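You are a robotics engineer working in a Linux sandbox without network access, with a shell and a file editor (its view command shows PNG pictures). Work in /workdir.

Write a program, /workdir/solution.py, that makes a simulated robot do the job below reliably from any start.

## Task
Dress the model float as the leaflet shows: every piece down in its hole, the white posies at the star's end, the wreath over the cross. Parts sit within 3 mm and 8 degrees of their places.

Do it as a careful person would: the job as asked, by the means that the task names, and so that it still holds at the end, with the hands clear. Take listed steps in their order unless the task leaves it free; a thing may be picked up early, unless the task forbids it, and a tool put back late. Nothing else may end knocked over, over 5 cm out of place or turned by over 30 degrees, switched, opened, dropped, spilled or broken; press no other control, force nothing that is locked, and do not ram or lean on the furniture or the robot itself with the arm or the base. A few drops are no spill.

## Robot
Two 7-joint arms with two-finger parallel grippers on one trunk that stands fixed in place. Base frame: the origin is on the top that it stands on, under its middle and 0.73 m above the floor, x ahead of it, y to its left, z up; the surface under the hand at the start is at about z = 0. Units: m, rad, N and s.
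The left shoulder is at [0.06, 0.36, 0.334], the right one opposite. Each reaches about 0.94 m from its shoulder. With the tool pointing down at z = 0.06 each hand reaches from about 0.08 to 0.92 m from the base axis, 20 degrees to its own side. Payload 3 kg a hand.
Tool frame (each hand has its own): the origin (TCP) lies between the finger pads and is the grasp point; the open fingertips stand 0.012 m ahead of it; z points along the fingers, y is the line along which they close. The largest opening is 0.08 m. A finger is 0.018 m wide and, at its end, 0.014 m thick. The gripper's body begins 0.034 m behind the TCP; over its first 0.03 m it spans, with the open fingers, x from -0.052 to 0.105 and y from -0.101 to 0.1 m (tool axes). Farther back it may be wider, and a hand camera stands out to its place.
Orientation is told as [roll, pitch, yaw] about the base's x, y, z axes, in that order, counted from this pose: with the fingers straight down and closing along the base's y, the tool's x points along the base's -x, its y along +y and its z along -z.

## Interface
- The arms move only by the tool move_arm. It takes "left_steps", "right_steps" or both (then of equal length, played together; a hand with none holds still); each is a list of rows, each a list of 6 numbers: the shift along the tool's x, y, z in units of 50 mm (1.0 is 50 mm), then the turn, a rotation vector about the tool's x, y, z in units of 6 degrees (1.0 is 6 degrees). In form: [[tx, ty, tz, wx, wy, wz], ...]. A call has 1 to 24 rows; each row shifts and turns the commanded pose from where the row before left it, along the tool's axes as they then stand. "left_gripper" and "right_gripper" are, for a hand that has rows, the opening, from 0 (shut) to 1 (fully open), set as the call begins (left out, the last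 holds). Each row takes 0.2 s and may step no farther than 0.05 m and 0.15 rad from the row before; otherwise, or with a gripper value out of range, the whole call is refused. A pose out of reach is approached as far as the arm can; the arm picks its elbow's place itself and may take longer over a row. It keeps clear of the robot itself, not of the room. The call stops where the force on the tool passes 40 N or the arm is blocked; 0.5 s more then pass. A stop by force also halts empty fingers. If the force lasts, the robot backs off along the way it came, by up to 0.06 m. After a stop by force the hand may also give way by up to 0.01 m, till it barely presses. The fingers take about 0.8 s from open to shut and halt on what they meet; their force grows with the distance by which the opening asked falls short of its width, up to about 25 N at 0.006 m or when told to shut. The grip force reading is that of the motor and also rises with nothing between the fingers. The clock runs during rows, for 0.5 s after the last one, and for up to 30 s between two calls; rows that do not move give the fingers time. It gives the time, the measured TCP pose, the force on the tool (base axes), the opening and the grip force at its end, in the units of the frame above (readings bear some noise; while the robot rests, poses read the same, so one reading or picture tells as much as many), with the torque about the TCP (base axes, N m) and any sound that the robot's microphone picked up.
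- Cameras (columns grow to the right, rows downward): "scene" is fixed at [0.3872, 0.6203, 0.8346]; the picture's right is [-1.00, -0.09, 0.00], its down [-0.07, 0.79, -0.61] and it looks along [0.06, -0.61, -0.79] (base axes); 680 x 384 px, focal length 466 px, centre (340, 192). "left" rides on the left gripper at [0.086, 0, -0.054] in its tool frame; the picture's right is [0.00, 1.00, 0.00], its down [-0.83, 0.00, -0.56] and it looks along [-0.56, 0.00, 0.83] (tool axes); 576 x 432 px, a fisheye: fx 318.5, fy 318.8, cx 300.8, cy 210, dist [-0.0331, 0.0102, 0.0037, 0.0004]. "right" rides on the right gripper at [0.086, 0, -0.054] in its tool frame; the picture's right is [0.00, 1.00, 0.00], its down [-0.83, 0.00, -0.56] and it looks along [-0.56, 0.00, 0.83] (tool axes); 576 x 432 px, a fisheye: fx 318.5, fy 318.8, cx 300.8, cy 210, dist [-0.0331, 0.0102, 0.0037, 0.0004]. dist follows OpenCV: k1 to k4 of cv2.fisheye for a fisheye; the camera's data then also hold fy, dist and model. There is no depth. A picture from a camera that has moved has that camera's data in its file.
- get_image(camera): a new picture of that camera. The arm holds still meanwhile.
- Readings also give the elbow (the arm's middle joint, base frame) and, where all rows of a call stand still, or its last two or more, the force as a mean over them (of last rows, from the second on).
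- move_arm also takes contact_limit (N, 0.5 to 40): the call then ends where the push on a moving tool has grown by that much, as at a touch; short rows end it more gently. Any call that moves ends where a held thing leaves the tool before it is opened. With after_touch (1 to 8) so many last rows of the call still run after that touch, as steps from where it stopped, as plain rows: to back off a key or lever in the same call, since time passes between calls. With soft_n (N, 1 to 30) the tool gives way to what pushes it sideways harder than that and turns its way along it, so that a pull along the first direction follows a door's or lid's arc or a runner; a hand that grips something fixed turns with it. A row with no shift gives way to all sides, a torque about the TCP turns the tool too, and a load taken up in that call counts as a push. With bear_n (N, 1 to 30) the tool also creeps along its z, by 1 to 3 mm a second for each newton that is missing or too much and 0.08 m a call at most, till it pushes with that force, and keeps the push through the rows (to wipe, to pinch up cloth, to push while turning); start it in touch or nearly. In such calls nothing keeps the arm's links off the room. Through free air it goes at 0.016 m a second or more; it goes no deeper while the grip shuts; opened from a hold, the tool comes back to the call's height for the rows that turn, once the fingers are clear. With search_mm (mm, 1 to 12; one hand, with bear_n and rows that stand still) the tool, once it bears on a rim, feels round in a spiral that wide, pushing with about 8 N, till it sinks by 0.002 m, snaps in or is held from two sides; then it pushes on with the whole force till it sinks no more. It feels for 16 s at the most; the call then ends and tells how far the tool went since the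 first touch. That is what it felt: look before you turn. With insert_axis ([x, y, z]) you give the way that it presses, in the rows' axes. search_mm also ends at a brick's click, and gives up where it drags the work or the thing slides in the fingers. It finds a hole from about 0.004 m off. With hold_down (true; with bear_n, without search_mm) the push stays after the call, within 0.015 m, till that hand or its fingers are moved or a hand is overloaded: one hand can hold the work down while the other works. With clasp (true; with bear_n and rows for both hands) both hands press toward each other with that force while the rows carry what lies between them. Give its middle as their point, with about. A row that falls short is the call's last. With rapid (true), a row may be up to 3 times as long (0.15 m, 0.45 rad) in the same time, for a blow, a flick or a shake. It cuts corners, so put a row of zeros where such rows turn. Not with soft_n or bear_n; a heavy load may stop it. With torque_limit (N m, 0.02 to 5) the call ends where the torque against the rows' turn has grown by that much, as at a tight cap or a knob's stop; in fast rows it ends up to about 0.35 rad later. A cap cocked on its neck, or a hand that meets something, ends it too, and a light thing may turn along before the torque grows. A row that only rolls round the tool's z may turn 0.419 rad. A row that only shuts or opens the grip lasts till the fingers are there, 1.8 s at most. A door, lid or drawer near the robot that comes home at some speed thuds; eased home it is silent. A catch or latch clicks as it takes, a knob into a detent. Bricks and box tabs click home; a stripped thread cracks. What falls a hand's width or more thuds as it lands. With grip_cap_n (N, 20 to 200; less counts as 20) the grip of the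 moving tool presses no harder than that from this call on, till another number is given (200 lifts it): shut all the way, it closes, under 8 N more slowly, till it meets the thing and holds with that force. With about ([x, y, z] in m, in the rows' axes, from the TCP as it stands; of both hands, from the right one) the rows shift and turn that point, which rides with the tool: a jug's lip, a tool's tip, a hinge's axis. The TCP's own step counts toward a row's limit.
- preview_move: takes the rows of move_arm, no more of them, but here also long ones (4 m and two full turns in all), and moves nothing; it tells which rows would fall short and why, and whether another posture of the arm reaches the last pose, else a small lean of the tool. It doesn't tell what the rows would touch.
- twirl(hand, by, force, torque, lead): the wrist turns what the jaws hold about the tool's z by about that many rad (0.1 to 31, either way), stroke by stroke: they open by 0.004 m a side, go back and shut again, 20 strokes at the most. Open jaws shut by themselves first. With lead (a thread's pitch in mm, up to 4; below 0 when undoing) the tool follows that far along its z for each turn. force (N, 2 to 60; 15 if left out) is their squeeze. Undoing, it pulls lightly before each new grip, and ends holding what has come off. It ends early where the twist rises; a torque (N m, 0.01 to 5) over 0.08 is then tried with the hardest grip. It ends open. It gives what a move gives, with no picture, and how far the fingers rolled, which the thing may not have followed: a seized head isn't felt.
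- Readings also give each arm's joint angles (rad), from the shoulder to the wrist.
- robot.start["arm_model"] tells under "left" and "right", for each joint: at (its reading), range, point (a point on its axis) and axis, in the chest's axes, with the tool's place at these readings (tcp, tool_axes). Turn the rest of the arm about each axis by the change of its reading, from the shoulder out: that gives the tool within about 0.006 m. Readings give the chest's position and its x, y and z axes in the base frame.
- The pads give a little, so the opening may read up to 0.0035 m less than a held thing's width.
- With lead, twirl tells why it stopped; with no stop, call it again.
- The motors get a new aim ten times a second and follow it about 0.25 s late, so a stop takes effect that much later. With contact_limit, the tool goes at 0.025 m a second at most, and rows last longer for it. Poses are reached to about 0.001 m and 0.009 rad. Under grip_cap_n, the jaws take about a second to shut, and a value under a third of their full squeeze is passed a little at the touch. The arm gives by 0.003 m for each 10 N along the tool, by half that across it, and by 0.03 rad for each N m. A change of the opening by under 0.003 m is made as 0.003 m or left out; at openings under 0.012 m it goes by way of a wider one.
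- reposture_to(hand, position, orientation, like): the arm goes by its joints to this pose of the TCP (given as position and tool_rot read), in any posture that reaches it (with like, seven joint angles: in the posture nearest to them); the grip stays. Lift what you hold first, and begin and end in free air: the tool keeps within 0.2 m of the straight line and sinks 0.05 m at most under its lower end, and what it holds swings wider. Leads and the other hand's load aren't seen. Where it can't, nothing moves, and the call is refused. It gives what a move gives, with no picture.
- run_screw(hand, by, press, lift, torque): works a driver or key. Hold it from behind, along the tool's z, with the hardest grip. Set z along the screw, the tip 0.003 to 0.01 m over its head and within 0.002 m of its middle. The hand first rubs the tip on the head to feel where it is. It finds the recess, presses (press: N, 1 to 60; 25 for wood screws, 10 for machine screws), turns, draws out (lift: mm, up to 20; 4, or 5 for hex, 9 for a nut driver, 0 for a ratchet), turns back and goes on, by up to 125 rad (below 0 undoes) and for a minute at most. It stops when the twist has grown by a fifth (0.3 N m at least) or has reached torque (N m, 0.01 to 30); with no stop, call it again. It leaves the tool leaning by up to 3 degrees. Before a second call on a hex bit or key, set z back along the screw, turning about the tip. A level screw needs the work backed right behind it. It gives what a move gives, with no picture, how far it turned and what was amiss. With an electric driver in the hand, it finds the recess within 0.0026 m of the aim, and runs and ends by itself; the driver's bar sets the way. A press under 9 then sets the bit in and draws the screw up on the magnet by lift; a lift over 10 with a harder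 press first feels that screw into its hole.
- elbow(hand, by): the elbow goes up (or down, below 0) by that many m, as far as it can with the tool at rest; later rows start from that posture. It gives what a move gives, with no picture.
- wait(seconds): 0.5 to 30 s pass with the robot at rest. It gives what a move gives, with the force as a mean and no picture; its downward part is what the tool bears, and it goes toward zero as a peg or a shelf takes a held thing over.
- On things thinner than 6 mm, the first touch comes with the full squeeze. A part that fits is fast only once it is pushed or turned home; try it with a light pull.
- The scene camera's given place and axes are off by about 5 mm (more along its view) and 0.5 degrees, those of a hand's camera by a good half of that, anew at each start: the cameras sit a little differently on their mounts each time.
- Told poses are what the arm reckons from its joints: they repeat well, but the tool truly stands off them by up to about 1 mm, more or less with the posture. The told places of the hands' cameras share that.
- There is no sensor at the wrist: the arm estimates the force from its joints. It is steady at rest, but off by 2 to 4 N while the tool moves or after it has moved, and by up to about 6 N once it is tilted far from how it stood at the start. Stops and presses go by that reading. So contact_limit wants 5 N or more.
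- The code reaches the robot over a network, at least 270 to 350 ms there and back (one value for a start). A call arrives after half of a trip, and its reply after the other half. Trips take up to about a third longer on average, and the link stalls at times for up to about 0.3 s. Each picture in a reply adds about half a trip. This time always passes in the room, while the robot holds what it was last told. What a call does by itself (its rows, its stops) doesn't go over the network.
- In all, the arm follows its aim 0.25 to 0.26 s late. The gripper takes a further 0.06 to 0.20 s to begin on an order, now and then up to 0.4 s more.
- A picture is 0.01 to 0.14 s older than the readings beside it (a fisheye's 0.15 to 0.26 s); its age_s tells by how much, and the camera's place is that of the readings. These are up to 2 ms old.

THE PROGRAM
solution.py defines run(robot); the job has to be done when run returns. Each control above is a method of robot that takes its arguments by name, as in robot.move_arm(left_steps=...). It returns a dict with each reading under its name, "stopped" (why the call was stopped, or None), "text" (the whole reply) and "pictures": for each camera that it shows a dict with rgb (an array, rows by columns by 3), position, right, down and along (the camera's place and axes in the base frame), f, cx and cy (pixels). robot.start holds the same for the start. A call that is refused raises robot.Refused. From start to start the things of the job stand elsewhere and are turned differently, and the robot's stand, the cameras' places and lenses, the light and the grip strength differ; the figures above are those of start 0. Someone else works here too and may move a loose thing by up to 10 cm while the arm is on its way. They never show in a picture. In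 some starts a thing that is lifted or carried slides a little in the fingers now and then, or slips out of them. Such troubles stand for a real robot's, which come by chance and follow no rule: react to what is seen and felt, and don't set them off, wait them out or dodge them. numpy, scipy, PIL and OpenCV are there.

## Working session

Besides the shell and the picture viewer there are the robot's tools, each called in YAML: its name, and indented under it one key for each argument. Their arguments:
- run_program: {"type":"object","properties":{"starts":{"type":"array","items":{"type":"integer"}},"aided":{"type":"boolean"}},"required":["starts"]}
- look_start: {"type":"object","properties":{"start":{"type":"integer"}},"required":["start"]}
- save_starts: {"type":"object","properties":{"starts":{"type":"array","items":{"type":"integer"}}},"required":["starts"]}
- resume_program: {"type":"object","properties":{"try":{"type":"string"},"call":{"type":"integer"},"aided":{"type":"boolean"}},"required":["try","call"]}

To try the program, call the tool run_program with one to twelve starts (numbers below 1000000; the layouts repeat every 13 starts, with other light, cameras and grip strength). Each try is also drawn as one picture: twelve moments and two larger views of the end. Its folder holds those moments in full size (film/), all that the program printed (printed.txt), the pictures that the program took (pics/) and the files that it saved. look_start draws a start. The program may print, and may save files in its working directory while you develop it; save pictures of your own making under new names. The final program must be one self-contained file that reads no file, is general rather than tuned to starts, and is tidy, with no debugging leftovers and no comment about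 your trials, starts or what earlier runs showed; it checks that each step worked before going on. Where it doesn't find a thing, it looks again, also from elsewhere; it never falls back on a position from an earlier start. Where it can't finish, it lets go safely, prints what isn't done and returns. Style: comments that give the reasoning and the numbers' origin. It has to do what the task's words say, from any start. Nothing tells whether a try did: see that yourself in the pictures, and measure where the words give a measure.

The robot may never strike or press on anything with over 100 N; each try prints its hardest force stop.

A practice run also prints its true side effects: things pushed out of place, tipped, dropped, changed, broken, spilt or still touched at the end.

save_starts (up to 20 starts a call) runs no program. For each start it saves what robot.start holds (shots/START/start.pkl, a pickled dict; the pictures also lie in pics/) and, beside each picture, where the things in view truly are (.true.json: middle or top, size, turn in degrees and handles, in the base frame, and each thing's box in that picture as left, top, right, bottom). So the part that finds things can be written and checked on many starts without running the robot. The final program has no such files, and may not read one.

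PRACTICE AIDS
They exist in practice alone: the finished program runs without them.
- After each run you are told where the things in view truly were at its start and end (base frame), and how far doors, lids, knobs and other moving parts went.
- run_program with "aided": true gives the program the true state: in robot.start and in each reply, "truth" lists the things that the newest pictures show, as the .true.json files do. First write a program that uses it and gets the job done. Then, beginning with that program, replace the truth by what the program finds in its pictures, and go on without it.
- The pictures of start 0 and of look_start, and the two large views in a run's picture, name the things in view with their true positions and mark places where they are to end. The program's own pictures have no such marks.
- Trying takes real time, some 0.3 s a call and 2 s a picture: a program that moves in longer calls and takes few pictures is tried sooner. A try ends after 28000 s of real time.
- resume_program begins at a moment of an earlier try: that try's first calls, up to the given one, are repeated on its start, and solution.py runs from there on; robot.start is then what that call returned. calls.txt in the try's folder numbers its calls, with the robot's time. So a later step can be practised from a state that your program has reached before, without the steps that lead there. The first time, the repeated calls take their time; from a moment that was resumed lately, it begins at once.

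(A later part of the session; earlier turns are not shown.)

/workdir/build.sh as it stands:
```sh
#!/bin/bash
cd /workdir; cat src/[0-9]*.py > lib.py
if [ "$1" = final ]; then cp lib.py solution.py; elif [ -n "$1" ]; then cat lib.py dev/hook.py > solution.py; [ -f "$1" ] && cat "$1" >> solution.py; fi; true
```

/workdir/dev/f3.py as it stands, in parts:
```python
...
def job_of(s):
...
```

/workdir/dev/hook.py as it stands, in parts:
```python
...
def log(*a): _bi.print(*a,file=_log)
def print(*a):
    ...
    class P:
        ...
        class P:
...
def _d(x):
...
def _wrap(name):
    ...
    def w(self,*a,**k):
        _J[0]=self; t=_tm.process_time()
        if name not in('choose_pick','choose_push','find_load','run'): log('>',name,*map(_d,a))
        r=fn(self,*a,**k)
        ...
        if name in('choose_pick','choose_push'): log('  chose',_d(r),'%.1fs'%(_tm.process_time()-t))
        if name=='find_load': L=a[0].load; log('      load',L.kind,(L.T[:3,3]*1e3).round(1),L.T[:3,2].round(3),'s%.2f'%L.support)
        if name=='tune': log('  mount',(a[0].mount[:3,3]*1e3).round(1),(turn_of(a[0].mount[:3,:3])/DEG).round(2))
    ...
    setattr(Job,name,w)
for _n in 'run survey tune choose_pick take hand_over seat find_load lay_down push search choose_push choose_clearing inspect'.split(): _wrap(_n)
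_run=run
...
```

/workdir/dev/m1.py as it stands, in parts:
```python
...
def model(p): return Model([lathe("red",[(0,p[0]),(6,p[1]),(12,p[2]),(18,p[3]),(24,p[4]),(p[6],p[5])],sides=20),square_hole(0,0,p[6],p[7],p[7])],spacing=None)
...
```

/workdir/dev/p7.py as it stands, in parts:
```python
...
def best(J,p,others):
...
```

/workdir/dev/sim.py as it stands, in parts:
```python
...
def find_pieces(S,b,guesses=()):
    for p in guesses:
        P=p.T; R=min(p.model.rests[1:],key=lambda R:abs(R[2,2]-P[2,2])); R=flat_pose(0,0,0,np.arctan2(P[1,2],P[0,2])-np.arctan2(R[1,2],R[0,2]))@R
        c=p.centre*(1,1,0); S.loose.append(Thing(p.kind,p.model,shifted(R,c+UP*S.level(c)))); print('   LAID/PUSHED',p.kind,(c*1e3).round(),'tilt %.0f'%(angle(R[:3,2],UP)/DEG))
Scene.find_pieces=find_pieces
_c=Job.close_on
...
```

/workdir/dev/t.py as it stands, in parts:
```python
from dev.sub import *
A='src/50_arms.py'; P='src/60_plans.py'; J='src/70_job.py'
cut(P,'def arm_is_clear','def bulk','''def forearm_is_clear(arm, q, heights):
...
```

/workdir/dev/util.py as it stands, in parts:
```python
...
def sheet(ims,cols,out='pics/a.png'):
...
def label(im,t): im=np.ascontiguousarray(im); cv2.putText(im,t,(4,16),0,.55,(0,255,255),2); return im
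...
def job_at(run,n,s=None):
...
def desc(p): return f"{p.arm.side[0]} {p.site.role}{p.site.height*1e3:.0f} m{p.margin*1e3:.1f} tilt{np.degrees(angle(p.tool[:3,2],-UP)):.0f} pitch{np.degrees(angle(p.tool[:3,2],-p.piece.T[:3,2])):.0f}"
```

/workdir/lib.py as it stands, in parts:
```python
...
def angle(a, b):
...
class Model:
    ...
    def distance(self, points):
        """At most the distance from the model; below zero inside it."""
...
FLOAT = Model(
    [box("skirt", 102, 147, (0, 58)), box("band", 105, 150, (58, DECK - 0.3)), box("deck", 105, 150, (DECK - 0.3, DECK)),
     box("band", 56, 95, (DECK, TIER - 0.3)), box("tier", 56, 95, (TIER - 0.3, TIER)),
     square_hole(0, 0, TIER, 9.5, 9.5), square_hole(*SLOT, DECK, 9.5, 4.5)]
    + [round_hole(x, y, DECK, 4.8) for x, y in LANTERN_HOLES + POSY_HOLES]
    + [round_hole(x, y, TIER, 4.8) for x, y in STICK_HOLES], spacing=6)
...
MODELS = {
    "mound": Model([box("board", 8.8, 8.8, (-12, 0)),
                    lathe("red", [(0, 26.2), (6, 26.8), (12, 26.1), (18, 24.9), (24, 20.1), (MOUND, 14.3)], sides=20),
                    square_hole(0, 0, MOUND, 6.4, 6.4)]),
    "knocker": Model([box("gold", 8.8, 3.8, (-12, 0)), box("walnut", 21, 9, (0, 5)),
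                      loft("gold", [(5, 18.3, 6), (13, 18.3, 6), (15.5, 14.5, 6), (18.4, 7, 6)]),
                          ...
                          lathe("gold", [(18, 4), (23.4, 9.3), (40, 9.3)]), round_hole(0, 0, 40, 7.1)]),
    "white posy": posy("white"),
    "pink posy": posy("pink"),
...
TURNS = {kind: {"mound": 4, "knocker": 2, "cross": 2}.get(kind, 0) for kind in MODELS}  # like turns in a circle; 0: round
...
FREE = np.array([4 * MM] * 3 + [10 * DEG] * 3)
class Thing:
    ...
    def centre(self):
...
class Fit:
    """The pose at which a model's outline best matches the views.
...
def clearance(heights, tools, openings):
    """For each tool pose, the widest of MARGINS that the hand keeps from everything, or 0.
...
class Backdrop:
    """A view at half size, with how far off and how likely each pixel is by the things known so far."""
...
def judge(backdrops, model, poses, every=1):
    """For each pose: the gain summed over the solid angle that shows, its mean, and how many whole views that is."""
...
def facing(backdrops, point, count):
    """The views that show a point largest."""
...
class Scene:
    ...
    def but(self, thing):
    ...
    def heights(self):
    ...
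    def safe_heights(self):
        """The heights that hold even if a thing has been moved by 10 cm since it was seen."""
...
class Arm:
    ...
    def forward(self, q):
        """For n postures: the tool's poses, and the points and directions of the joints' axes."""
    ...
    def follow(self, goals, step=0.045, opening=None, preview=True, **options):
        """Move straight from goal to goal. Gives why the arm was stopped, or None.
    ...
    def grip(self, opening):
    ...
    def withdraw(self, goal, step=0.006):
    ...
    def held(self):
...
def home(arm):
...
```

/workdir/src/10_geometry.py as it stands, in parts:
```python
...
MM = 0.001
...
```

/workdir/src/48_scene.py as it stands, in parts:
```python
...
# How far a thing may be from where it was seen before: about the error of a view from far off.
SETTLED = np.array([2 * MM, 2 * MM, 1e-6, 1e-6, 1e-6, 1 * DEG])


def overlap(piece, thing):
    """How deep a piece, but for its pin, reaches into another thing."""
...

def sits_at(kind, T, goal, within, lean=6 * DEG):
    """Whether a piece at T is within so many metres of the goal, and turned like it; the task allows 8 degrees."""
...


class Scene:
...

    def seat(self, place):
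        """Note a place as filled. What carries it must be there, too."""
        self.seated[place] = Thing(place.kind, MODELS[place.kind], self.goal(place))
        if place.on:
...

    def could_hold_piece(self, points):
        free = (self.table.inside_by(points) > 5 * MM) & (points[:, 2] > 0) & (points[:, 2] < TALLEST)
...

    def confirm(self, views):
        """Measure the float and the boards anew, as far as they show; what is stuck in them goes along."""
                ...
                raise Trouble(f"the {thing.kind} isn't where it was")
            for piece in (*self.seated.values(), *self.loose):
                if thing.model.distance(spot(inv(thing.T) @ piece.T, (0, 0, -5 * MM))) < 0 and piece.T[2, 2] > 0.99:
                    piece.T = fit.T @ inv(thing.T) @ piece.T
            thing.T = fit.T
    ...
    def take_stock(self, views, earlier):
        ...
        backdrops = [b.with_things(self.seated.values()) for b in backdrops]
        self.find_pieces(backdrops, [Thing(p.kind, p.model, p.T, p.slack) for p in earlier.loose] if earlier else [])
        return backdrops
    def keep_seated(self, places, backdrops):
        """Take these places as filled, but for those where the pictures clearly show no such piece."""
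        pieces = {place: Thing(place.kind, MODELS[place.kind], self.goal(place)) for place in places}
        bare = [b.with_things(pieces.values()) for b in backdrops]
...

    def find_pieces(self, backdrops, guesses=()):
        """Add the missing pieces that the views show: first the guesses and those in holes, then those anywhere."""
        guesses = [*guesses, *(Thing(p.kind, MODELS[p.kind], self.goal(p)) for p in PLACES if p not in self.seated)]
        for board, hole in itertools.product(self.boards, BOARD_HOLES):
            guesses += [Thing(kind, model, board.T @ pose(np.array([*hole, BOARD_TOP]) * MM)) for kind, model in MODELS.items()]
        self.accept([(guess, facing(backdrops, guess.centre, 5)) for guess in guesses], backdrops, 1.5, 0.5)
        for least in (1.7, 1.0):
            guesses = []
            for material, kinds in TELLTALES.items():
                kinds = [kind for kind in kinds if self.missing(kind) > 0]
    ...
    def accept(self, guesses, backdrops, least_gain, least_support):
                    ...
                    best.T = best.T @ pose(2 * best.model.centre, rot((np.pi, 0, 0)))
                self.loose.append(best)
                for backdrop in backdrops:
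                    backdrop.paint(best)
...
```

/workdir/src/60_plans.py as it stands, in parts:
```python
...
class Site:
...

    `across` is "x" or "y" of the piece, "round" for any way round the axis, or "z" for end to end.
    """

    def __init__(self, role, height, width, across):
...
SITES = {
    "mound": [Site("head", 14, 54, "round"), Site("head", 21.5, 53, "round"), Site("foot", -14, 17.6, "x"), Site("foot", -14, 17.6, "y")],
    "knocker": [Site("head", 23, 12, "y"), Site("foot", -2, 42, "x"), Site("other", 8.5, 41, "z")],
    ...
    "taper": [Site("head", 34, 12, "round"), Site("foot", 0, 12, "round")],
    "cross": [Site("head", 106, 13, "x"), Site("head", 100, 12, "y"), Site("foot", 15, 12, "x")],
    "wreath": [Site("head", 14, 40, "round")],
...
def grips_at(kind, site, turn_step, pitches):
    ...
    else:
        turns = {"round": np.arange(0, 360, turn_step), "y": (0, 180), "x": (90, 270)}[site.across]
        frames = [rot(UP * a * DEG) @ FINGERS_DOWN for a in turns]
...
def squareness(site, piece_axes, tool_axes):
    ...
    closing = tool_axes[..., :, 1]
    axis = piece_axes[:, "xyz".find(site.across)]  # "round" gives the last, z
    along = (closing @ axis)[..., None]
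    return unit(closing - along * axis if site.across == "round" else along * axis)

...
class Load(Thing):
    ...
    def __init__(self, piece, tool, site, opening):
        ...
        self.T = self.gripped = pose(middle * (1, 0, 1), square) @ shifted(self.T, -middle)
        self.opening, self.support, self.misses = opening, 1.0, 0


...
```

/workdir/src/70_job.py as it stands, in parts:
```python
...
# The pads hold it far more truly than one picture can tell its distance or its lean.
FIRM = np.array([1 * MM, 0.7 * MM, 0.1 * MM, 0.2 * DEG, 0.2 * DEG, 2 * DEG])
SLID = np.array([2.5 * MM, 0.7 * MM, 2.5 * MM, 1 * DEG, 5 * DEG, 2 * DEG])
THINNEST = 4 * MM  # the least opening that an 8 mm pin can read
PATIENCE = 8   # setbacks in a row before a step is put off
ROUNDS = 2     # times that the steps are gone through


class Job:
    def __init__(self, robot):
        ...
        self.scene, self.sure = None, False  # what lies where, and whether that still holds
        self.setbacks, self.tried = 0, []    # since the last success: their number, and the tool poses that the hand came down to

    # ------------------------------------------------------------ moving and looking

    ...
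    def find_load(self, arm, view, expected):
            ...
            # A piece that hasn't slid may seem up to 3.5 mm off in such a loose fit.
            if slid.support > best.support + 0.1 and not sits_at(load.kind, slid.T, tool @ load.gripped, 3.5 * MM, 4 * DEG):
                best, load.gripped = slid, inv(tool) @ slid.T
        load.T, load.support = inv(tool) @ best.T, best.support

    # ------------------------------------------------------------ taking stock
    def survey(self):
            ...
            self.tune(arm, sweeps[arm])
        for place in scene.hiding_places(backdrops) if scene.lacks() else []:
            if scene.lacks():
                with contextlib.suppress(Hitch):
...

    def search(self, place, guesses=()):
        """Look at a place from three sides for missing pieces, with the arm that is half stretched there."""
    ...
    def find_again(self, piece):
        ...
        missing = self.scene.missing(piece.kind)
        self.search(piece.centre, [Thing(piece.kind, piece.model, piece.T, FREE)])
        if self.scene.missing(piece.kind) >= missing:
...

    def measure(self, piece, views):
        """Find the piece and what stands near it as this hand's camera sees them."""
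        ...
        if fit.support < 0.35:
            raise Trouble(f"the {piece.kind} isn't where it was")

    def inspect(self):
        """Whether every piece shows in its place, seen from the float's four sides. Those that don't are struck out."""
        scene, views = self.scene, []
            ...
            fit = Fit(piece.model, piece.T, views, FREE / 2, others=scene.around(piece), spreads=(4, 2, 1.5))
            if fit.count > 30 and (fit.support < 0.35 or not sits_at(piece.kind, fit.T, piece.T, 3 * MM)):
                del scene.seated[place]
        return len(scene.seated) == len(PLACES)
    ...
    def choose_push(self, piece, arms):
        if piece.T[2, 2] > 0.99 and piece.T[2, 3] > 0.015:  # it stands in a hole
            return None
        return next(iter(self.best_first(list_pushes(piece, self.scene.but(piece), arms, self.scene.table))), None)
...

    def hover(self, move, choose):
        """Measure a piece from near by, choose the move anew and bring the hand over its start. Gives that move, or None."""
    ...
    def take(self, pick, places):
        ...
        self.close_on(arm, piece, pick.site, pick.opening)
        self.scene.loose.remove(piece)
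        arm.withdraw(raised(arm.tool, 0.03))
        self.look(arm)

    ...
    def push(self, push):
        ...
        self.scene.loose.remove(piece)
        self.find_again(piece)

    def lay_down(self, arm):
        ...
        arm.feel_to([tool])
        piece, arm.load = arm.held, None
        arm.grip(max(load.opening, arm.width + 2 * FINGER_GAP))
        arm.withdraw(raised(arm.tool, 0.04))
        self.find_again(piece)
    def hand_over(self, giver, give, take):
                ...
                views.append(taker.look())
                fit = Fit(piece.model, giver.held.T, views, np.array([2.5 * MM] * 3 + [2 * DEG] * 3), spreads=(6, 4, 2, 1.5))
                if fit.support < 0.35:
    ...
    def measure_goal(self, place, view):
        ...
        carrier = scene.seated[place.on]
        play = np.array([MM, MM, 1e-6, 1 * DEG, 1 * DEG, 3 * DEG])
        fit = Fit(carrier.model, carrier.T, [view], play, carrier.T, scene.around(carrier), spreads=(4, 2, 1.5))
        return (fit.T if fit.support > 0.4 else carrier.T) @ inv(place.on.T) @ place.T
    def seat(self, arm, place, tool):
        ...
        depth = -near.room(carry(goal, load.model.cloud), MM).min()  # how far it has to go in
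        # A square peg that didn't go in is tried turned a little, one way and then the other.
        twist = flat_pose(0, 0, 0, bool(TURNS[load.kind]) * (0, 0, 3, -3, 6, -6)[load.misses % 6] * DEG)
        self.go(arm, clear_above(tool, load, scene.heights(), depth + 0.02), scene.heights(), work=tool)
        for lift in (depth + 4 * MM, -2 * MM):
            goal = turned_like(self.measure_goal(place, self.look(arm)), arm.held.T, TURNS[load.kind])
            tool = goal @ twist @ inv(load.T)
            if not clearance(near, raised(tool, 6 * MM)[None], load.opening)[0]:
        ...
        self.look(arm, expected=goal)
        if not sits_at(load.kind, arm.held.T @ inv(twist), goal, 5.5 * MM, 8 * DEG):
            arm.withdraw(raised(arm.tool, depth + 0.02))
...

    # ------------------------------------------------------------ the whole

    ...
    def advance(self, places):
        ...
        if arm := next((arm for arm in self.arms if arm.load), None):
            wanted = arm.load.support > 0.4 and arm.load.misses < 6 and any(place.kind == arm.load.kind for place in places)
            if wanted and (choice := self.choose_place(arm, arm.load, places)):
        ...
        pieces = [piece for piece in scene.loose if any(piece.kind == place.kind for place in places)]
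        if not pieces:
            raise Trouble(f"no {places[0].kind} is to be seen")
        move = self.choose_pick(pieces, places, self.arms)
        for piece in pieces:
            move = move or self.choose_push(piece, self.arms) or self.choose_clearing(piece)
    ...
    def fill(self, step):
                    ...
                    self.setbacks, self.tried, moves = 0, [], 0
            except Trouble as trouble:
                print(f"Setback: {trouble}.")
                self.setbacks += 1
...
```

```bash
cd /workdir && export OMP_NUM_THREADS=1 OPENBLAS_NUM_THREADS=1 && python - <<'E'
from dev.sub import *
f='src/60_plans.py'
sub(f,'''    `across` is "x" or "y" of the piece, "round" for any way round the axis, or "z" for end to end.
''','''    `across` is "x" or "y" of the piece, "round" for any way round the axis, or "z" for end to end.
    The mound has 16 "facets"; held by the ridges between them, it would roll in the pads.
''')
sub(f,'''"mound": [Site("head", 14, 54, "round"), Site("head", 21.5, 53, "round"), Site("foot", -14, 17.6, "x"), Site("foot", -14, 17.6, "y")],''',
'''"mound": [Site("head", 14, 54, "facets"), Site("head", 21.5, 53, "facets"), Site("foot", -14, 17.6, "x"), Site("foot", -14, 17.6, "y")],''')
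sub(f,'''    "cross": [Site("head", 106, 13, "x"), Site("head", 100, 12, "y"),''','''    # The lip of the cross's finial, at 111 mm, must lie on the pads' faces: on their edge it hooks.
    "cross": [Site("head", 109.5, 13, "x"), Site("head", 100, 12, "y"),''')
sub(f,'''turns = {"round": np.arange(0, 360, turn_step), "y": (0, 180), "x": (90, 270)}[site.across]''',
'''turns = {"round": np.arange(0, 360, turn_step), "facets": np.arange(11.25, 360, 22.5), "y": (0, 180), "x": (90, 270)}[site.across]''')
sub(f,'''# "round" gives the last, z''','''# "round" and "facets" give the last, z''')
sub(f,'''unit(closing - along * axis if site.across == "round" else along * axis)''','''unit(along * axis if site.across in "xyz" else closing - along * axis)''')
sub(f,'''        self.opening, self.support, self.misses = opening, 1.0, 0
''','''        self.opening, self.support = opening, 1.0
        # The turns (degrees) at which it is yet to be tried in its hole. The mound's peg is hidden, and goes in within 4 degrees.
        self.tries = [0, 5, -5, 11, -11, 22, -22] if site.across == "facets" else [0, 0, 0]
''')

f='src/48_scene.py'
sub(f,'''SETTLED = np.array([2 * MM, 2 * MM, 1e-6, 1e-6, 1e-6, 1 * DEG])
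''','''SETTLED = np.array([2 * MM, 2 * MM, 1e-6, 1e-6, 1e-6, 1 * DEG])
# How loosely a piece stands in its hole, which is 1.6 mm wider than its pin.
PLAY = np.array([MM, MM, 1e-6, 1 * DEG, 1 * DEG, 3 * DEG])
''')
sub(f,'''    def could_hold_piece(self, points):''','''    def holder_of(self, piece):
        """The float or the board that a piece stands in or on, else None."""
        return next((thing for thing in (self.float, *self.boards) if piece.T[2, 2] > 0.99
                     and thing.model.distance(spot(inv(thing.T) @ piece.T, (0, 0, -5 * MM))) < 0), None)

    def could_hold_piece(self, points):''')
sub(f,'''    def confirm(self, views):''','''    def shows(self, kind, T, view):
        """Whether the view shows such a piece standing at T, by its outline and its colours."""
        piece = Thing(kind, MODELS[kind], T, PLAY)
        return (self.fit(piece, [view], spreads=(3, 2, 1.5)).support > 0.33
                and judge([Backdrop(view, self.table, self.things)], piece.model, piece.T[None])[1][0] > 0)

    def confirm(self, views):''')
sub(f,'''                if thing.model.distance(spot(inv(thing.T) @ piece.T, (0, 0, -5 * MM))) < 0 and piece.T[2, 2] > 0.99:
''','''                if self.holder_of(piece) is thing:
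''')
sub(f,'''            for piece in (*self.seated.values(), *self.loose):
                if self.holder_of''','''            for piece in self.loose:
                if self.holder_of''')
sub(f,'''self.find_pieces(backdrops, [Thing(p.kind, p.model, p.T, p.slack) for p in earlier.loose] if earlier else [])''',
'''self.find_pieces(backdrops, earlier.loose if earlier else [])''')
sub(f,'''    def find_pieces(self, backdrops, guesses=()):
        """Add the missing pieces that the views show: first the guesses and those in holes, then those anywhere."""
        guesses = [*guesses, *(Thing(p.kind, MODELS[p.kind], self.goal(p)) for p in PLACES if p not in self.seated)]
''','''    def find_pieces(self, backdrops, hunches):
        """Add the missing pieces that the views show: first those in holes, then those anywhere, the hunches among them."""
        guesses = [Thing(p.kind, MODELS[p.kind], self.goal(p)) for p in PLACES if p not in self.seated]
''')
sub(f,'''        for least in (1.7, 1.0):
            guesses = []
''','''        for least in (1.7, 1.0):
            guesses = [(copy.copy(hunch), facing(backdrops, hunch.centre, 5)) for hunch in hunches]
''')
sub(f,'''                self.loose.append(best)
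''','''                best.T = on_table(best)
                self.loose.append(best)
''')
sub(f,'''def sits_at(kind''','''def on_table(piece):
    """Its pose, raised as far as a fit has sunk it into the table."""
    return raised(piece.T, max(0, -carry(piece.T, piece.model.corners)[:, 2].min()))


def sits_at(kind''')

f='src/70_job.py'
sub(f,"FIRM = np.array([1 * MM, 0.7 * MM, 0.1 * MM, 0.2 * DEG, 0.2 * DEG, 2 * DEG])","FIRM = np.array([1 * MM, 0.7 * MM, 0.1 * MM, 1.5 * DEG, 0.2 * DEG, 2 * DEG])")
sub(f,"PATIENCE = 8   #","PATIENCE = 12  #")
sub(f,'''            if slid.support > best.support + 0.1 and not sits_at(load.kind, slid.T, tool @ load.gripped, 3.5 * MM, 4 * DEG):
                best, load.gripped = slid, inv(tool) @ slid.T
        load.T, load.support = inv(tool) @ best.T, best.support
''','''            if slid.support > max(best.support + 0.1, 0.5) and not sits_at(load.kind, slid.T, tool @ load.gripped, 3.5 * MM, 4 * DEG):
                best, load.gripped = slid, inv(tool) @ slid.T
        load.support = best.support
        if best.support > 0.5:  # against a ground of its own colour, a fit is worse than the last one
            load.T = inv(tool) @ best.T
''')
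sub(f,'''        for place in scene.hiding_places(backdrops) if scene.lacks() else []:
''','''        for piece in list(scene.loose):  # from far off, one end of a lying piece may be taken for the other
            if piece in scene.loose and not scene.holder_of(piece):
                with contextlib.suppress(Trouble):
                    self.find_again(piece)
        for place in scene.hiding_places(backdrops) if scene.lacks() else []:
''')
cut(f,"    def search(self, place, guesses=()):","    def measure(self, piece, views):",'''    def search(self, place, hunches=()):
        """Look at a place from three sides, with the arm that is half stretched there, and find what lies there anew."""
        scene, views = self.scene, []
        arm = min(self.arms, key=lambda arm: abs(np.linalg.norm((place - arm.points[0])[:2]) - 0.45) + bool(arm.load))
        out = place - arm.points[0]
        for turn in np.array([-80, 0, 80]) + RANDOM.uniform(-25, 25):
            with contextlib.suppress(Hitch):
                views.append(self.look_at(arm, place, np.arctan2(out[1], out[0]) + turn * DEG, 0.35, 0.26))
        if len(views) < 2:
            raise Hitch(f"the {arm.side} camera can't be brought over that spot")
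        scene.confirm(views)
        lying = [piece for piece in scene.loose if not scene.holder_of(piece) and np.linalg.norm((piece.centre - place)[:2]) < 0.05]
        scene.loose = [piece for piece in scene.loose if piece not in lying]
        scene.find_pieces([Backdrop(view, scene.table, scene.things) for view in views], [*hunches, *lying])

    def find_again(self, piece):
        """Find a piece whose pose is in doubt; one that was let go of or pushed may have rolled on."""
        scene = self.scene
        scene.loose.remove(piece)
        missing = scene.missing(piece.kind)
        for _ in range(2):
            with contextlib.suppress(Hitch):
                self.search(piece.centre, [piece, Thing(piece.kind, piece.model, piece.T, FREE)])
            if scene.missing(piece.kind) < missing:
                return
        raise Trouble(f"the {piece.kind} isn't where it was")

''')
sub(f,'''            raise Trouble(f"the {piece.kind} isn't where it was")

    def inspect''','''            raise Trouble(f"the {piece.kind} isn't where it was")
        piece.T = on_table(piece)

    def inspect''')
sub(f,'''            if fit.count > 30 and (fit.support < 0.35 or not sits_at(piece.kind, fit.T, piece.T, 3 * MM)):
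''','''            # A piece in its hole can't be 3 mm off, but such a fit may be; one that isn't in stands 12 mm high.
            if fit.count > 30 and (fit.support < 0.35 or not sits_at(piece.kind, fit.T, piece.T, 4 * MM)):
''')
sub(f,'''        if piece.T[2, 2] > 0.99 and piece.T[2, 3] > 0.015:  # it stands in a hole
            return None''','''        if self.scene.holder_of(piece) and piece.kind != "wreath":  # its pin holds it
            return None''')
sub(f,'''        self.scene.loose.remove(piece)
        self.find_again(piece)
''','''        self.find_again(piece)
''')
sub(f,'''        piece, arm.load = arm.held, None
''','''        piece, arm.load = arm.held, None
        scene.loose.append(piece)
''')
sub(f,"np.array([2.5 * MM] * 3 + [2 * DEG] * 3)","np.array([2.5 * MM] * 3 + [0.7 * DEG] * 3)")
sub(f,'''        play = np.array([MM, MM, 1e-6, 1 * DEG, 1 * DEG, 3 * DEG])
        fit = Fit(carrier.model, carrier.T, [view], play,''','''        fit = Fit(carrier.model, carrier.T, [view], PLAY,''')
sub(f,'''        # A square peg that didn't go in is tried turned a little, one way and then the other.
        twist = flat_pose(0, 0, 0, bool(TURNS[load.kind]) * (0, 0, 3, -3, 6, -6)[load.misses % 6] * DEG)
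''','')
sub(f,"tool = goal @ twist @ inv(load.T)","tool = goal @ flat_pose(0, 0, 0, load.tries[0] * DEG) @ inv(load.T)")
cut(f,"        if not sits_at(load.kind, arm.held.T @ inv(twist), goal, 5.5 * MM, 8 * DEG):","    # ------------------------------------------------------------ the whole",'''        load.tries.pop(0)
        # With its pin half way in, it drops home by itself; the spiral may have left it leaning in the pads.
        miss = inv(goal) @ arm.held.T
        if miss[2, 3] > 6.5 * MM or np.linalg.norm(miss[:2, 3]) > 8 * MM or miss[2, 2] < np.cos(15 * DEG):
            arm.withdraw(raised(arm.tool, depth + 0.02))
            raise Hitch(f"the {load.kind} doesn't go into its place")
        self.let_go(arm, goal, near)
        scene.seat(place)

    def let_go(self, arm, goal, near):
        """Open as wide as there is room for, centre the fingers on the piece so that neither hooks it, and lift them off."""
        load, arm.load = arm.load, None
        piece = inv(arm.tool) @ goal
        centred = arm.tool @ pose(spot(piece, UP * inv(piece)[2, 3]) * (0, 1, 0))
        openings = np.minimum(load.opening + np.array([0, 5, 10]) * MM, OPEN)
        roomy = clearance(near, raised(centred, np.full(3, 2 * MM)), openings) >= 3 * MM
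        arm.grip(openings[roomy].max(initial=load.opening))
        arm.follow([centred, raised(centred, 0.05)], 0.0125, preview=False)
        if self.scene.shows(load.kind, goal, self.look(arm)):
            return
        arm.grip(0)
        if arm.width < THINNEST:
            raise Trouble(f"the {load.kind} didn't stay in its place")
        arm.load = load
        self.look(arm)
        raise Hitch(f"the {load.kind} has clung to a finger")

''')
sub(f,"arm.load.misses < 6","arm.load.tries")
sub(f,'''            except Trouble as trouble:
                print''','''            except (Trouble, ValueError) as trouble:  # the latter is a fit that had nothing to go by
                print''')
E
grep -n "def raised" -A4 src/10_geometry.py; grep -n "misses\|guesses=()" src/*.py dev/hook.py dev/sim.py
```

```text
72:def raised(T, by):
73-    return shifted(T, UP * by)
74-
75-
76-def angle(a, b):
src/30_seeing.py:160:    """For outline points in the base frame: their misses, how clear they are, and the misses' slopes with a shift.
src/30_seeing.py:175:    """The step that best removes the misses, with far-off ones discounted."""
dev/sim.py:48:def find_pieces(S,b,guesses=()):
```

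```bash
cd /workdir && export OMP_NUM_THREADS=1 OPENBLAS_NUM_THREADS=1 && python - <<'E'
from dev.sub import *
f='src/70_job.py'
sub(f,"raised(centred, np.full(3, 2 * MM))","np.array([raised(centred, 2 * MM)] * 3)")
sub(f,"[piece, Thing(piece.kind, piece.model, piece.T, FREE)]","[Thing(piece.kind, piece.model, piece.T, FREE)]")
sub(f,'''        if not pieces:
''','''        if not pieces:
            self.setbacks += 3  # three surveys that don't show it are enough
''')
E
./build.sh; cat > dev/t3.py <<'E'
from dev.util import *
from dev.f3 import put
J,v=job_at('017_start19',97); S=J.scene
for a in J.arms: put(a,a.forward(home(a)[None])[0][0],home(a))
V=[rv('017_start19',n) for n in (95,96,97)]
old=[p for p in S.loose if not S.holder_of(p)]
print([(p.kind,(p.centre*1e3).round(),p.T[:3,2].round(2)) for p in old], len(S.seated))
lying=[p for p in old if p.kind=='white posy' and np.linalg.norm(p.centre[:2]-(.3,.072))<.05]
S.loose=[p for p in S.loose if p not in lying]; before=list(S.loose)
t=time.time(); S.find_pieces([Backdrop(v,S.table,S.things) for v in V],lying); print(time.time()-t)
for p in S.loose:
    if p not in before:
        print(p.kind,(p.centre*1e3).round(1),p.T[:3,2].round(2),angle(p.T[:3,2],UP)/DEG,p.support,p.slack is FREE); P=p
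for t in v.p['truth']:
    if 'white' in t['name']: print(t)
for seated in (dict(S.seated),{}):
    S.seated=seated; t=time.time()
    m=J.choose_pick([P],[p for p in PLACES if p.kind==P.kind],J.arms); print(len(seated),m and desc(m),time.time()-t)
    m=J.choose_push(P,J.arms); print(m and (m.stroke,m.merit))
E
python -m dev.t3
```

```text
[('lantern', array([252.,  19.,  41.]), array([ 0.4 , -0.38,  0.83])), ('white posy', array([305.,  62.,  12.]), array([-0.57,  0.82,  0.08]))] 9
1.3830370903015137
white posy [300.2  72.1  26.6] [ 0.55 -0.52  0.66] 48.959783948627106 0.7725882729102496 True
{'name': 'white posy', 'centre': [0.521, -0.004, 0.104], 'size': [0.03, 0.03, 0.072], 'yaw': 155.0, 'tilt': 0, 'foot_top_z': [0.068, 0.14]}
{'name': 'white posy', 'centre': [0.3, 0.072, 0.027], 'size': [0.03, 0.03, 0.072], 'yaw': 148.0, 'tilt': 47, 'foot_top_z': [-0.01, 0.063]}
9 None 2.3357200622558594
None
0 r head45 m2.0 tilt17 pitch66 4.200054883956909
None
```

```bash
cd /workdir && export OMP_NUM_THREADS=1 OPENBLAS_NUM_THREADS=1 && grep -h "scene float" runs/017_start19/log.txt | cut -c1-260 | head -4; python - <<'E'
from dev.util import *
from dev.f3 import job_of
for s in [0,1,2,3,4,5,6,7,8,22,10,11,12]:
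    J=job_of(s); S=J.scene
    print(s,(S.float.T[:2,3]*1e3).round(),[(p.kind,(p.centre*1e3).round().tolist(),round(angle(p.T[:3,2],UP)/DEG)) for p in S.loose if not S.holder_of(p)])
sheet([label(cv2.resize(rv('017_start19',n).rgb[:,:,::-1],None,fx=1.2,fy=1.2),str(n)) for n in (95,96)],2)
E
```

```text
  scene float [428.  19.] 137.8 boards 2 seated 0 missing {} odd ['lantern[252.  19.  41.]FREE', 'pink posy[ 704. -239.   12.]', 'white posy[304.  64.  12.]', 'pink posy[364. 316.  12.]', 'knocker[574. -25.   9.]'] cpu 18
  scene float [428.  18.] 137.4 boards 2 seated 9 missing {} odd ['lantern[252.  19.  41.]FREE', 'white posy[303.  62.  12.]'] cpu 11
  scene float [428.  18.] 137.6 boards 2 seated 9 missing {} odd ['lantern[252.  19.  42.]FREE', 'white posy[301.  61.  12.]'] cpu 11
  scene float [428.  19.] 138.2 boards 2 seated 19 missing {} odd ['white posy[300.  61.  12.]'] cpu 10
0 [446. -22.] [('lantern', [252.0, 102.0, 31.0], 91), ('pink posy', [662.0, -345.0, 12.0], 85), ('candlestick', [778.0, -210.0, 26.0], 0)]
1 [405.  -4.] [('white posy', [685.0, -254.0, 12.0], 85), ('pink posy', [649.0, -330.0, 12.0], 85), ('candlestick', [738.0, -235.0, 26.0], 0), ('candlestick', [119.0, 205.0, 26.0], 0), ('candlestick', [254.0, 38.0, 23.0], 20), ('candlestick', [572.0, -385.0, 11.0], 94)]
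2 [400. -36.] [('white posy', [684.0, -295.0, 12.0], 85), ('pink posy', [658.0, -346.0, 12.0], 85), ('lantern', [113.0, 218.0, 13.0], 99), ('candlestick', [736.0, -223.0, 26.0], 0), ('candlestick', [151.0, 276.0, 11.0], 94), ('candlestick', [765.0, -188.0, 26.0], 0), ('knocker', [690.0, -5.0, 9.0], 97)]
3 [451.  30.] [('white posy', [639.0, -334.0, 12.0], 85), ('pink posy', [743.0, -239.0, 12.0], 85), ('lantern', [211.0, 322.0, 12.0], 91), ('candlestick', [702.0, -276.0, 26.0], 0), ('knocker', [750.0, -69.0, 9.0], 97)]
4 [432.  12.] [('lantern', [453.0, -159.0, 46.0], 30), ('white posy', [259.0, 386.0, 12.0], 85), ('candlestick', [180.0, 259.0, 26.0], 0), ('pink posy', [599.0, -369.0, 12.0], 85), ('candlestick', [764.0, -197.0, 26.0], 0), ('candlestick', [716.0, -261.0, 26.0], 0), ('white posy', [663.0, -297.0, 12.0], 85)]
5 [385. -38.] [('white posy', [656.0, -314.0, 12.0], 85), ('pink posy', [787.0, -206.0, 12.0], 85), ('lantern', [107.0, 228.0, 14.0], 100), ('knocker', [547.0, -67.0, 9.0], 97), ('candlestick', [577.0, -382.0, 26.0], 0)]
6 [428.  18.] [('white posy', [299.0, 72.0, 27.0], 48), ('pink posy', [703.0, -238.0, 12.0], 85), ('knocker', [575.0, -25.0, 9.0], 97), ('candlestick', [647.0, -328.0, 26.0], 0), ('pink posy', [363.0, 316.0, 12.0], 85)]
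7 [418.  43.] [('white posy', [730.0, -215.0, 12.0], 85), ('candlestick', [186.0, 272.0, 26.0], 0), ('candlestick', [694.0, -247.0, 26.0], 0), ('candlestick', [669.0, -312.0, 26.0], 0)]
8 [421.  -4.] [('mound', [55.0, 168.0, 22.0], 34), ('white posy', [748.0, -219.0, 12.0], 85), ('candlestick', [729.0, -236.0, 26.0], 0), ('candlestick', [683.0, -257.0, 26.0], 0), ('pink posy', [652.0, -295.0, 20.0], 102), ('knocker', [555.0, -54.0, 9.0], 97)]
22 [419.  -4.] [('lantern', [120.0, 205.0, 12.0], 99), ('candlestick', [131.0, 263.0, 11.0], 94), ('candlestick', [654.0, -308.0, 26.0], 0), ('candlestick', [730.0, -255.0, 11.0], 94)]
10 [432.   9.] [('lantern', [127.0, 221.0, 13.0], 92), ('pink posy', [676.0, -269.0, 12.0], 85), ('lantern', [460.0, -163.0, 51.0], 25), ('candlestick', [757.0, -201.0, 26.0], 0), ('white posy', [793.0, -168.0, 12.0], 85), ('candlestick', [557.0, -388.0, 26.0], 0), ('knocker', [753.0, -60.0, 9.0], 97)]
11 [412. -17.] [('pink posy', [339.0, 323.0, 12.0], 85), ('candlestick', [145.0, 264.0, 11.0], 94), ('candlestick', [650.0, -310.0, 26.0], 0), ('candlestick', [609.0, -354.0, 26.0], 0), ('knocker', [708.0, -35.0, 9.0], 97)]
12 [456.  10.] [('lantern', [121.0, 203.0, 13.0], 88), ('white posy', [659.0, -298.0, 12.0], 85), ('white posy', [352.0, 314.0, 12.0], 85), ('pink posy', [651.0, -384.0, 12.0], 85), ('knocker', [743.0, -84.0, 9.0], 97), ('candlestick', [57.0, 184.0, 11.0], 94), ('candlestick', [732.0, -248.0, 26.0], 0), ('candlestick', [171.0, 293.0, 11.0], 94)]
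```

View /workdir/pics/a.png

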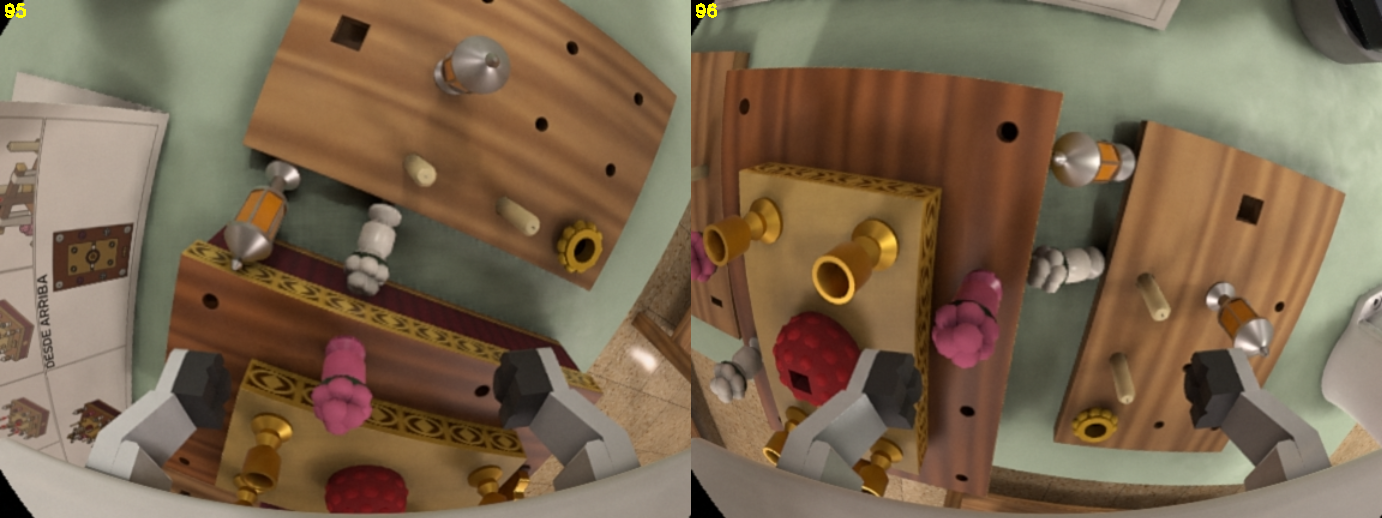

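```bash
cd /workdir && export OMP_NUM_THREADS=1 OPENBLAS_NUM_THREADS=1 && python - <<'E'
from dev.sub import *
f='src/70_job.py'
sub(f,'''ROUNDS = 2     # times that the steps are gone through
''','''ROUNDS = 2     # times that the steps are gone through
RESCUES = 10   # moves that may be spent on pieces before their turn
''')
sub(f,'''the tool poses that the hand came down to
''','''the tool poses that the hand came down to
        self.rescues, self.left_lying = 0, []
''')
sub(f,'''    def hover(self, move, choose):''','''    def choose_rescue(self, places):
        """A pick or a push for a piece so near the float that what goes in before it would hem it in."""
        scene = self.scene
        for piece in scene.loose if self.rescues < RESCUES else []:
            if piece not in self.left_lying and FLOAT.distance(spot(inv(scene.float.T), piece.centre)) < 0.12:
                step = next(place.step for place in PLACES if place.kind == piece.kind)
                by_then = scene.fixtures + [scene.piece_at(place) for place in PLACES if place.step <= step]
                if not any(pick.margin >= 3 * MM for pick in list_picks(piece, by_then, self.arms)):
                    own = [place for place in places if place.kind == piece.kind]
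                    if move := self.choose_pick([piece], own, self.arms) or self.choose_push(piece, self.arms):
                        self.rescues += 1
                        return move
                self.left_lying.append(piece)
        return None

    def hover(self, move, choose):''')
sub(f,"        move = self.choose_pick(pieces, places, self.arms)\n","        move = self.choose_rescue(places) or self.choose_pick(pieces, places, self.arms)\n")
f='src/48_scene.py'
sub(f,'''    def seat(self, place):''','''    def piece_at(self, place):
        return Thing(place.kind, MODELS[place.kind], self.goal(place))

    def seat(self, place):''')
sub(f,"self.seated[place] = Thing(place.kind, MODELS[place.kind], self.goal(place))","self.seated[place] = self.piece_at(place)")
sub(f,"{place: Thing(place.kind, MODELS[place.kind], self.goal(place)) for place in places}","{place: self.piece_at(place) for place in places}")
sub(f,"[Thing(p.kind, MODELS[p.kind], self.goal(p)) for p in PLACES if p not in self.seated]","[self.piece_at(place) for place in PLACES if place not in self.seated]")
f='dev/sim.py'
sub(f,"Scene.find_pieces=find_pieces","""Scene.find_pieces=find_pieces; Scene.shows=lambda *a:True
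_cr=Job.choose_rescue
def cr(J,places):
    m=_cr(J,places)
    if m: print('   RESCUE',type(m).__name__,m.piece.kind,(m.piece.centre*1e3).round(),desc(m) if isinstance(m,Pick) else '','in hole' if J.scene.holder_of(m.piece) else '')
    return m
Job.choose_rescue=cr""")
sub(f,"    for p in guesses:\n","    for p in guesses:\n        if p.slack is not FREE or hasattr(p,'kept'): S.loose.append(p); continue\n")
sub('dev/hook.py',"choose_push choose_clearing inspect'","choose_push choose_clearing choose_rescue let_go inspect'")
sub('dev/hook.py',"if name not in('choose_pick','choose_push','find_load','run')","if name not in('choose_pick','choose_push','choose_rescue','find_load','run')")
sub('dev/hook.py',"        if name=='find_load'","        if name=='choose_rescue' and r: log('  RESCUE',_d(r))\n        if name=='find_load'")
E
./build.sh; cat > dev/t4.py <<'E'
from dev.f3 import *
for s in STARTS:
    J=job_of(s); S=J.scene; t=time.time(); out=[]
    for piece in S.loose:
        if FLOAT.distance(spot(inv(S.float.T), piece.centre)) < 0.12:
            step = next(place.step for place in PLACES if place.kind == piece.kind)
            by_then = S.fixtures + [S.piece_at(place) for place in PLACES if place.step <= step]
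            m=max([p.margin for p in list_picks(piece,by_then,J.arms)],default=0)
            out.append((piece.kind,m*1e3,bool(S.holder_of(piece))))
    print(s,len(out),[o for o in out if o[1]<4],'%.0fs'%(time.time()-t),flush=True)
E
python -m dev.t4
```

```text
0 5 [] 3s
1 7 [] 5s
2 7 [] 5s
3 7 [] 6s
4 7 [] 5s
5 6 [('knocker', 0.0, False)] 4s
6 7 [('white posy', 0.0, False), ('knocker', 0.0, False)] 5s
7 6 [] 5s
8 6 [('knocker', 0.0, False)] 5s
22 8 [] 6s
10 6 [] 4s
11 8 [] 6s
12 5 [] 4s
```

```bash
cd /workdir && export OMP_NUM_THREADS=1 OPENBLAS_NUM_THREADS=1 && grep -n "chose <PUSH\|searched\|PRINT" runs/017_start35/log.txt | cut -c1-200 | head -24; cat > dev/t5.py <<'E'
from dev.util import *
from dev.f3 import put
from dev.map import topmap
J,v=job_at('017_start35',204); S=J.scene
for a in J.arms: put(a,a.forward(home(a)[None])[0][0],home(a))
for p in S.loose:
    if not S.holder_of(p):
        print(p.kind,(p.centre*1e3).round(),p.T[:3,2].round(2),p.slack is FREE,carry(p.T,p.model.corners)[:,2].min()*1e3)
        p.T=on_table(p)
        t=time.time(); m=J.choose_pick([p],[q for q in PLACES if q.kind==p.kind],J.arms); print('  ',m and desc(m),time.time()-t)
        for a in J.arms:
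            print('  ',a.side,len(list_picks(p,S.but(p),[a])),len(list_picks(p,S.but(p),[a],askew_grips)))
            try: viewpoint(a,p.centre,0,.45,.2,S.safe_heights(),S.heights()); print('   view ok')
            except Hitch as e: print('  ',e)
        m=J.choose_push(p,J.arms); print('  ',m and (m.arm.side,m.stroke,m.merit))
E
python -m dev.t5; cat dev/map.py | head -20
```

```text
194:PRINT Setback: the mound doesn't go into its place.
223:PRINT Setback: the mound doesn't go into its place.
252:PRINT Setback: the mound doesn't go into its place.
281:PRINT Setback: the mound doesn't go into its place.
358:PRINT Setback: the mound doesn't go into its place.
596:  chose <PUSH lantern [118. 206.  11.] right by [-77. -47.   0.] z38 op49 merit2.4> 2.0s
617:  chose <PUSH lantern [119. 206.  11.] right by [-70. -56.   0.] z37 op0 merit2.5> 2.1s
625:  chose <PUSH lantern [119. 206.  11.] right by [-77. -47.   0.] z41 op37 merit2.6> 2.1s
632:  chose <PUSH lantern [118. 206.  11.] right by [-71. -56.   0.] z38 op20 merit2.3> 1.8s
657:PRINT Setback: the right hand can't get there from its posture.
1146:PRINT Setback: no lantern is to be seen.
1187:  chose <PUSH lantern [ 90. 177.   9.] right by [-51. -62.  -0.] z22 op30 merit3.2> 2.2s
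1199:  chose <PUSH lantern [ 91. 179.  11.] right by [-49. -63.  -0.] z17 op0 merit3.2> 2.1s
1222:PRINT Setback: the right hand can't get there from its posture.
1223:PRINT Setback: no lantern is to be seen.
1276:PRINT Setback: seen from near by, the lantern can't be got at.
1331:PRINT Setback: seen from near by, the lantern can't be got at.
1344:PRINT Setback: the right hand can't get there from its posture.
1349:PRINT Setback: the right hand can't get there from its posture.
1362:PRINT Setback: the right hand can't get there from its posture.
lantern [ 42. 120.  12.] [-0.59 -0.81  0.05] True -1.865373807590805
   r foot23 m9.0 tilt18 pitch105 1.269834041595459
   left 0 0
   view ok
   right 4 1
   view ok
   None
from dev.f3 import *
def topmap(J,title='',marks=()):
    S=J.scene; H=Heights([KEEP_OUT,*S.things],(0.17,0.2),0.3,1.25*MM); g=np.clip(H.map*1e3,0,200)
    im=cv2.applyColorMap((np.sqrt(g/200)*255).astype(np.uint8),cv2.COLORMAP_TURBO)
    xy=np.stack(np.meshgrid(*[np.arange(len(g))]*2,indexing='ij'),-1)*H.cell+H.corner
    im[(S.table.inside_by(xy)<0)&(g==0)]=200
    im=np.ascontiguousarray(im[::-1,::-1]); n=len(g)
    px=lambda p:(int(n-1-(p[1]-H.corner[1])/H.cell),int(n-1-(p[0]-H.corner[0])/H.cell))
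    for a,b in marks: cv2.arrowedLine(im,px(a),px(b),(255,255,255),1,tipLength=.2)
    for x in (0,.1,.2,.3): cv2.putText(im,'%d'%(x*1e3),(0,px((x,0))[1]),0,.4,(255,255,255))
    for y in (0,.1,.2,.3): cv2.putText(im,'%d'%(y*1e3),(px((0,y))[0]-10,n-4),0,.4,(255,255,255))
    return label(im,title)
if __name__=='__main__':
    ims=[]
    for s in map(int,sys.argv[1:]):
        J=job_of(s); marks=[]
        for p in J.scene.loose:
            if p.T[2,2]<.99 or p.T[2,3]<.015:
                pk=J.choose_pick([p],[q for q in PLACES if q.kind==p.kind],J.arms); mv=pk or J.choose_push(p,J.arms)
                print(s,p.kind,(p.centre*1e3).round(),desc(pk) if pk else ('push',mv.arm.side,(mv.stroke*1e3).round()) if mv else None)
```

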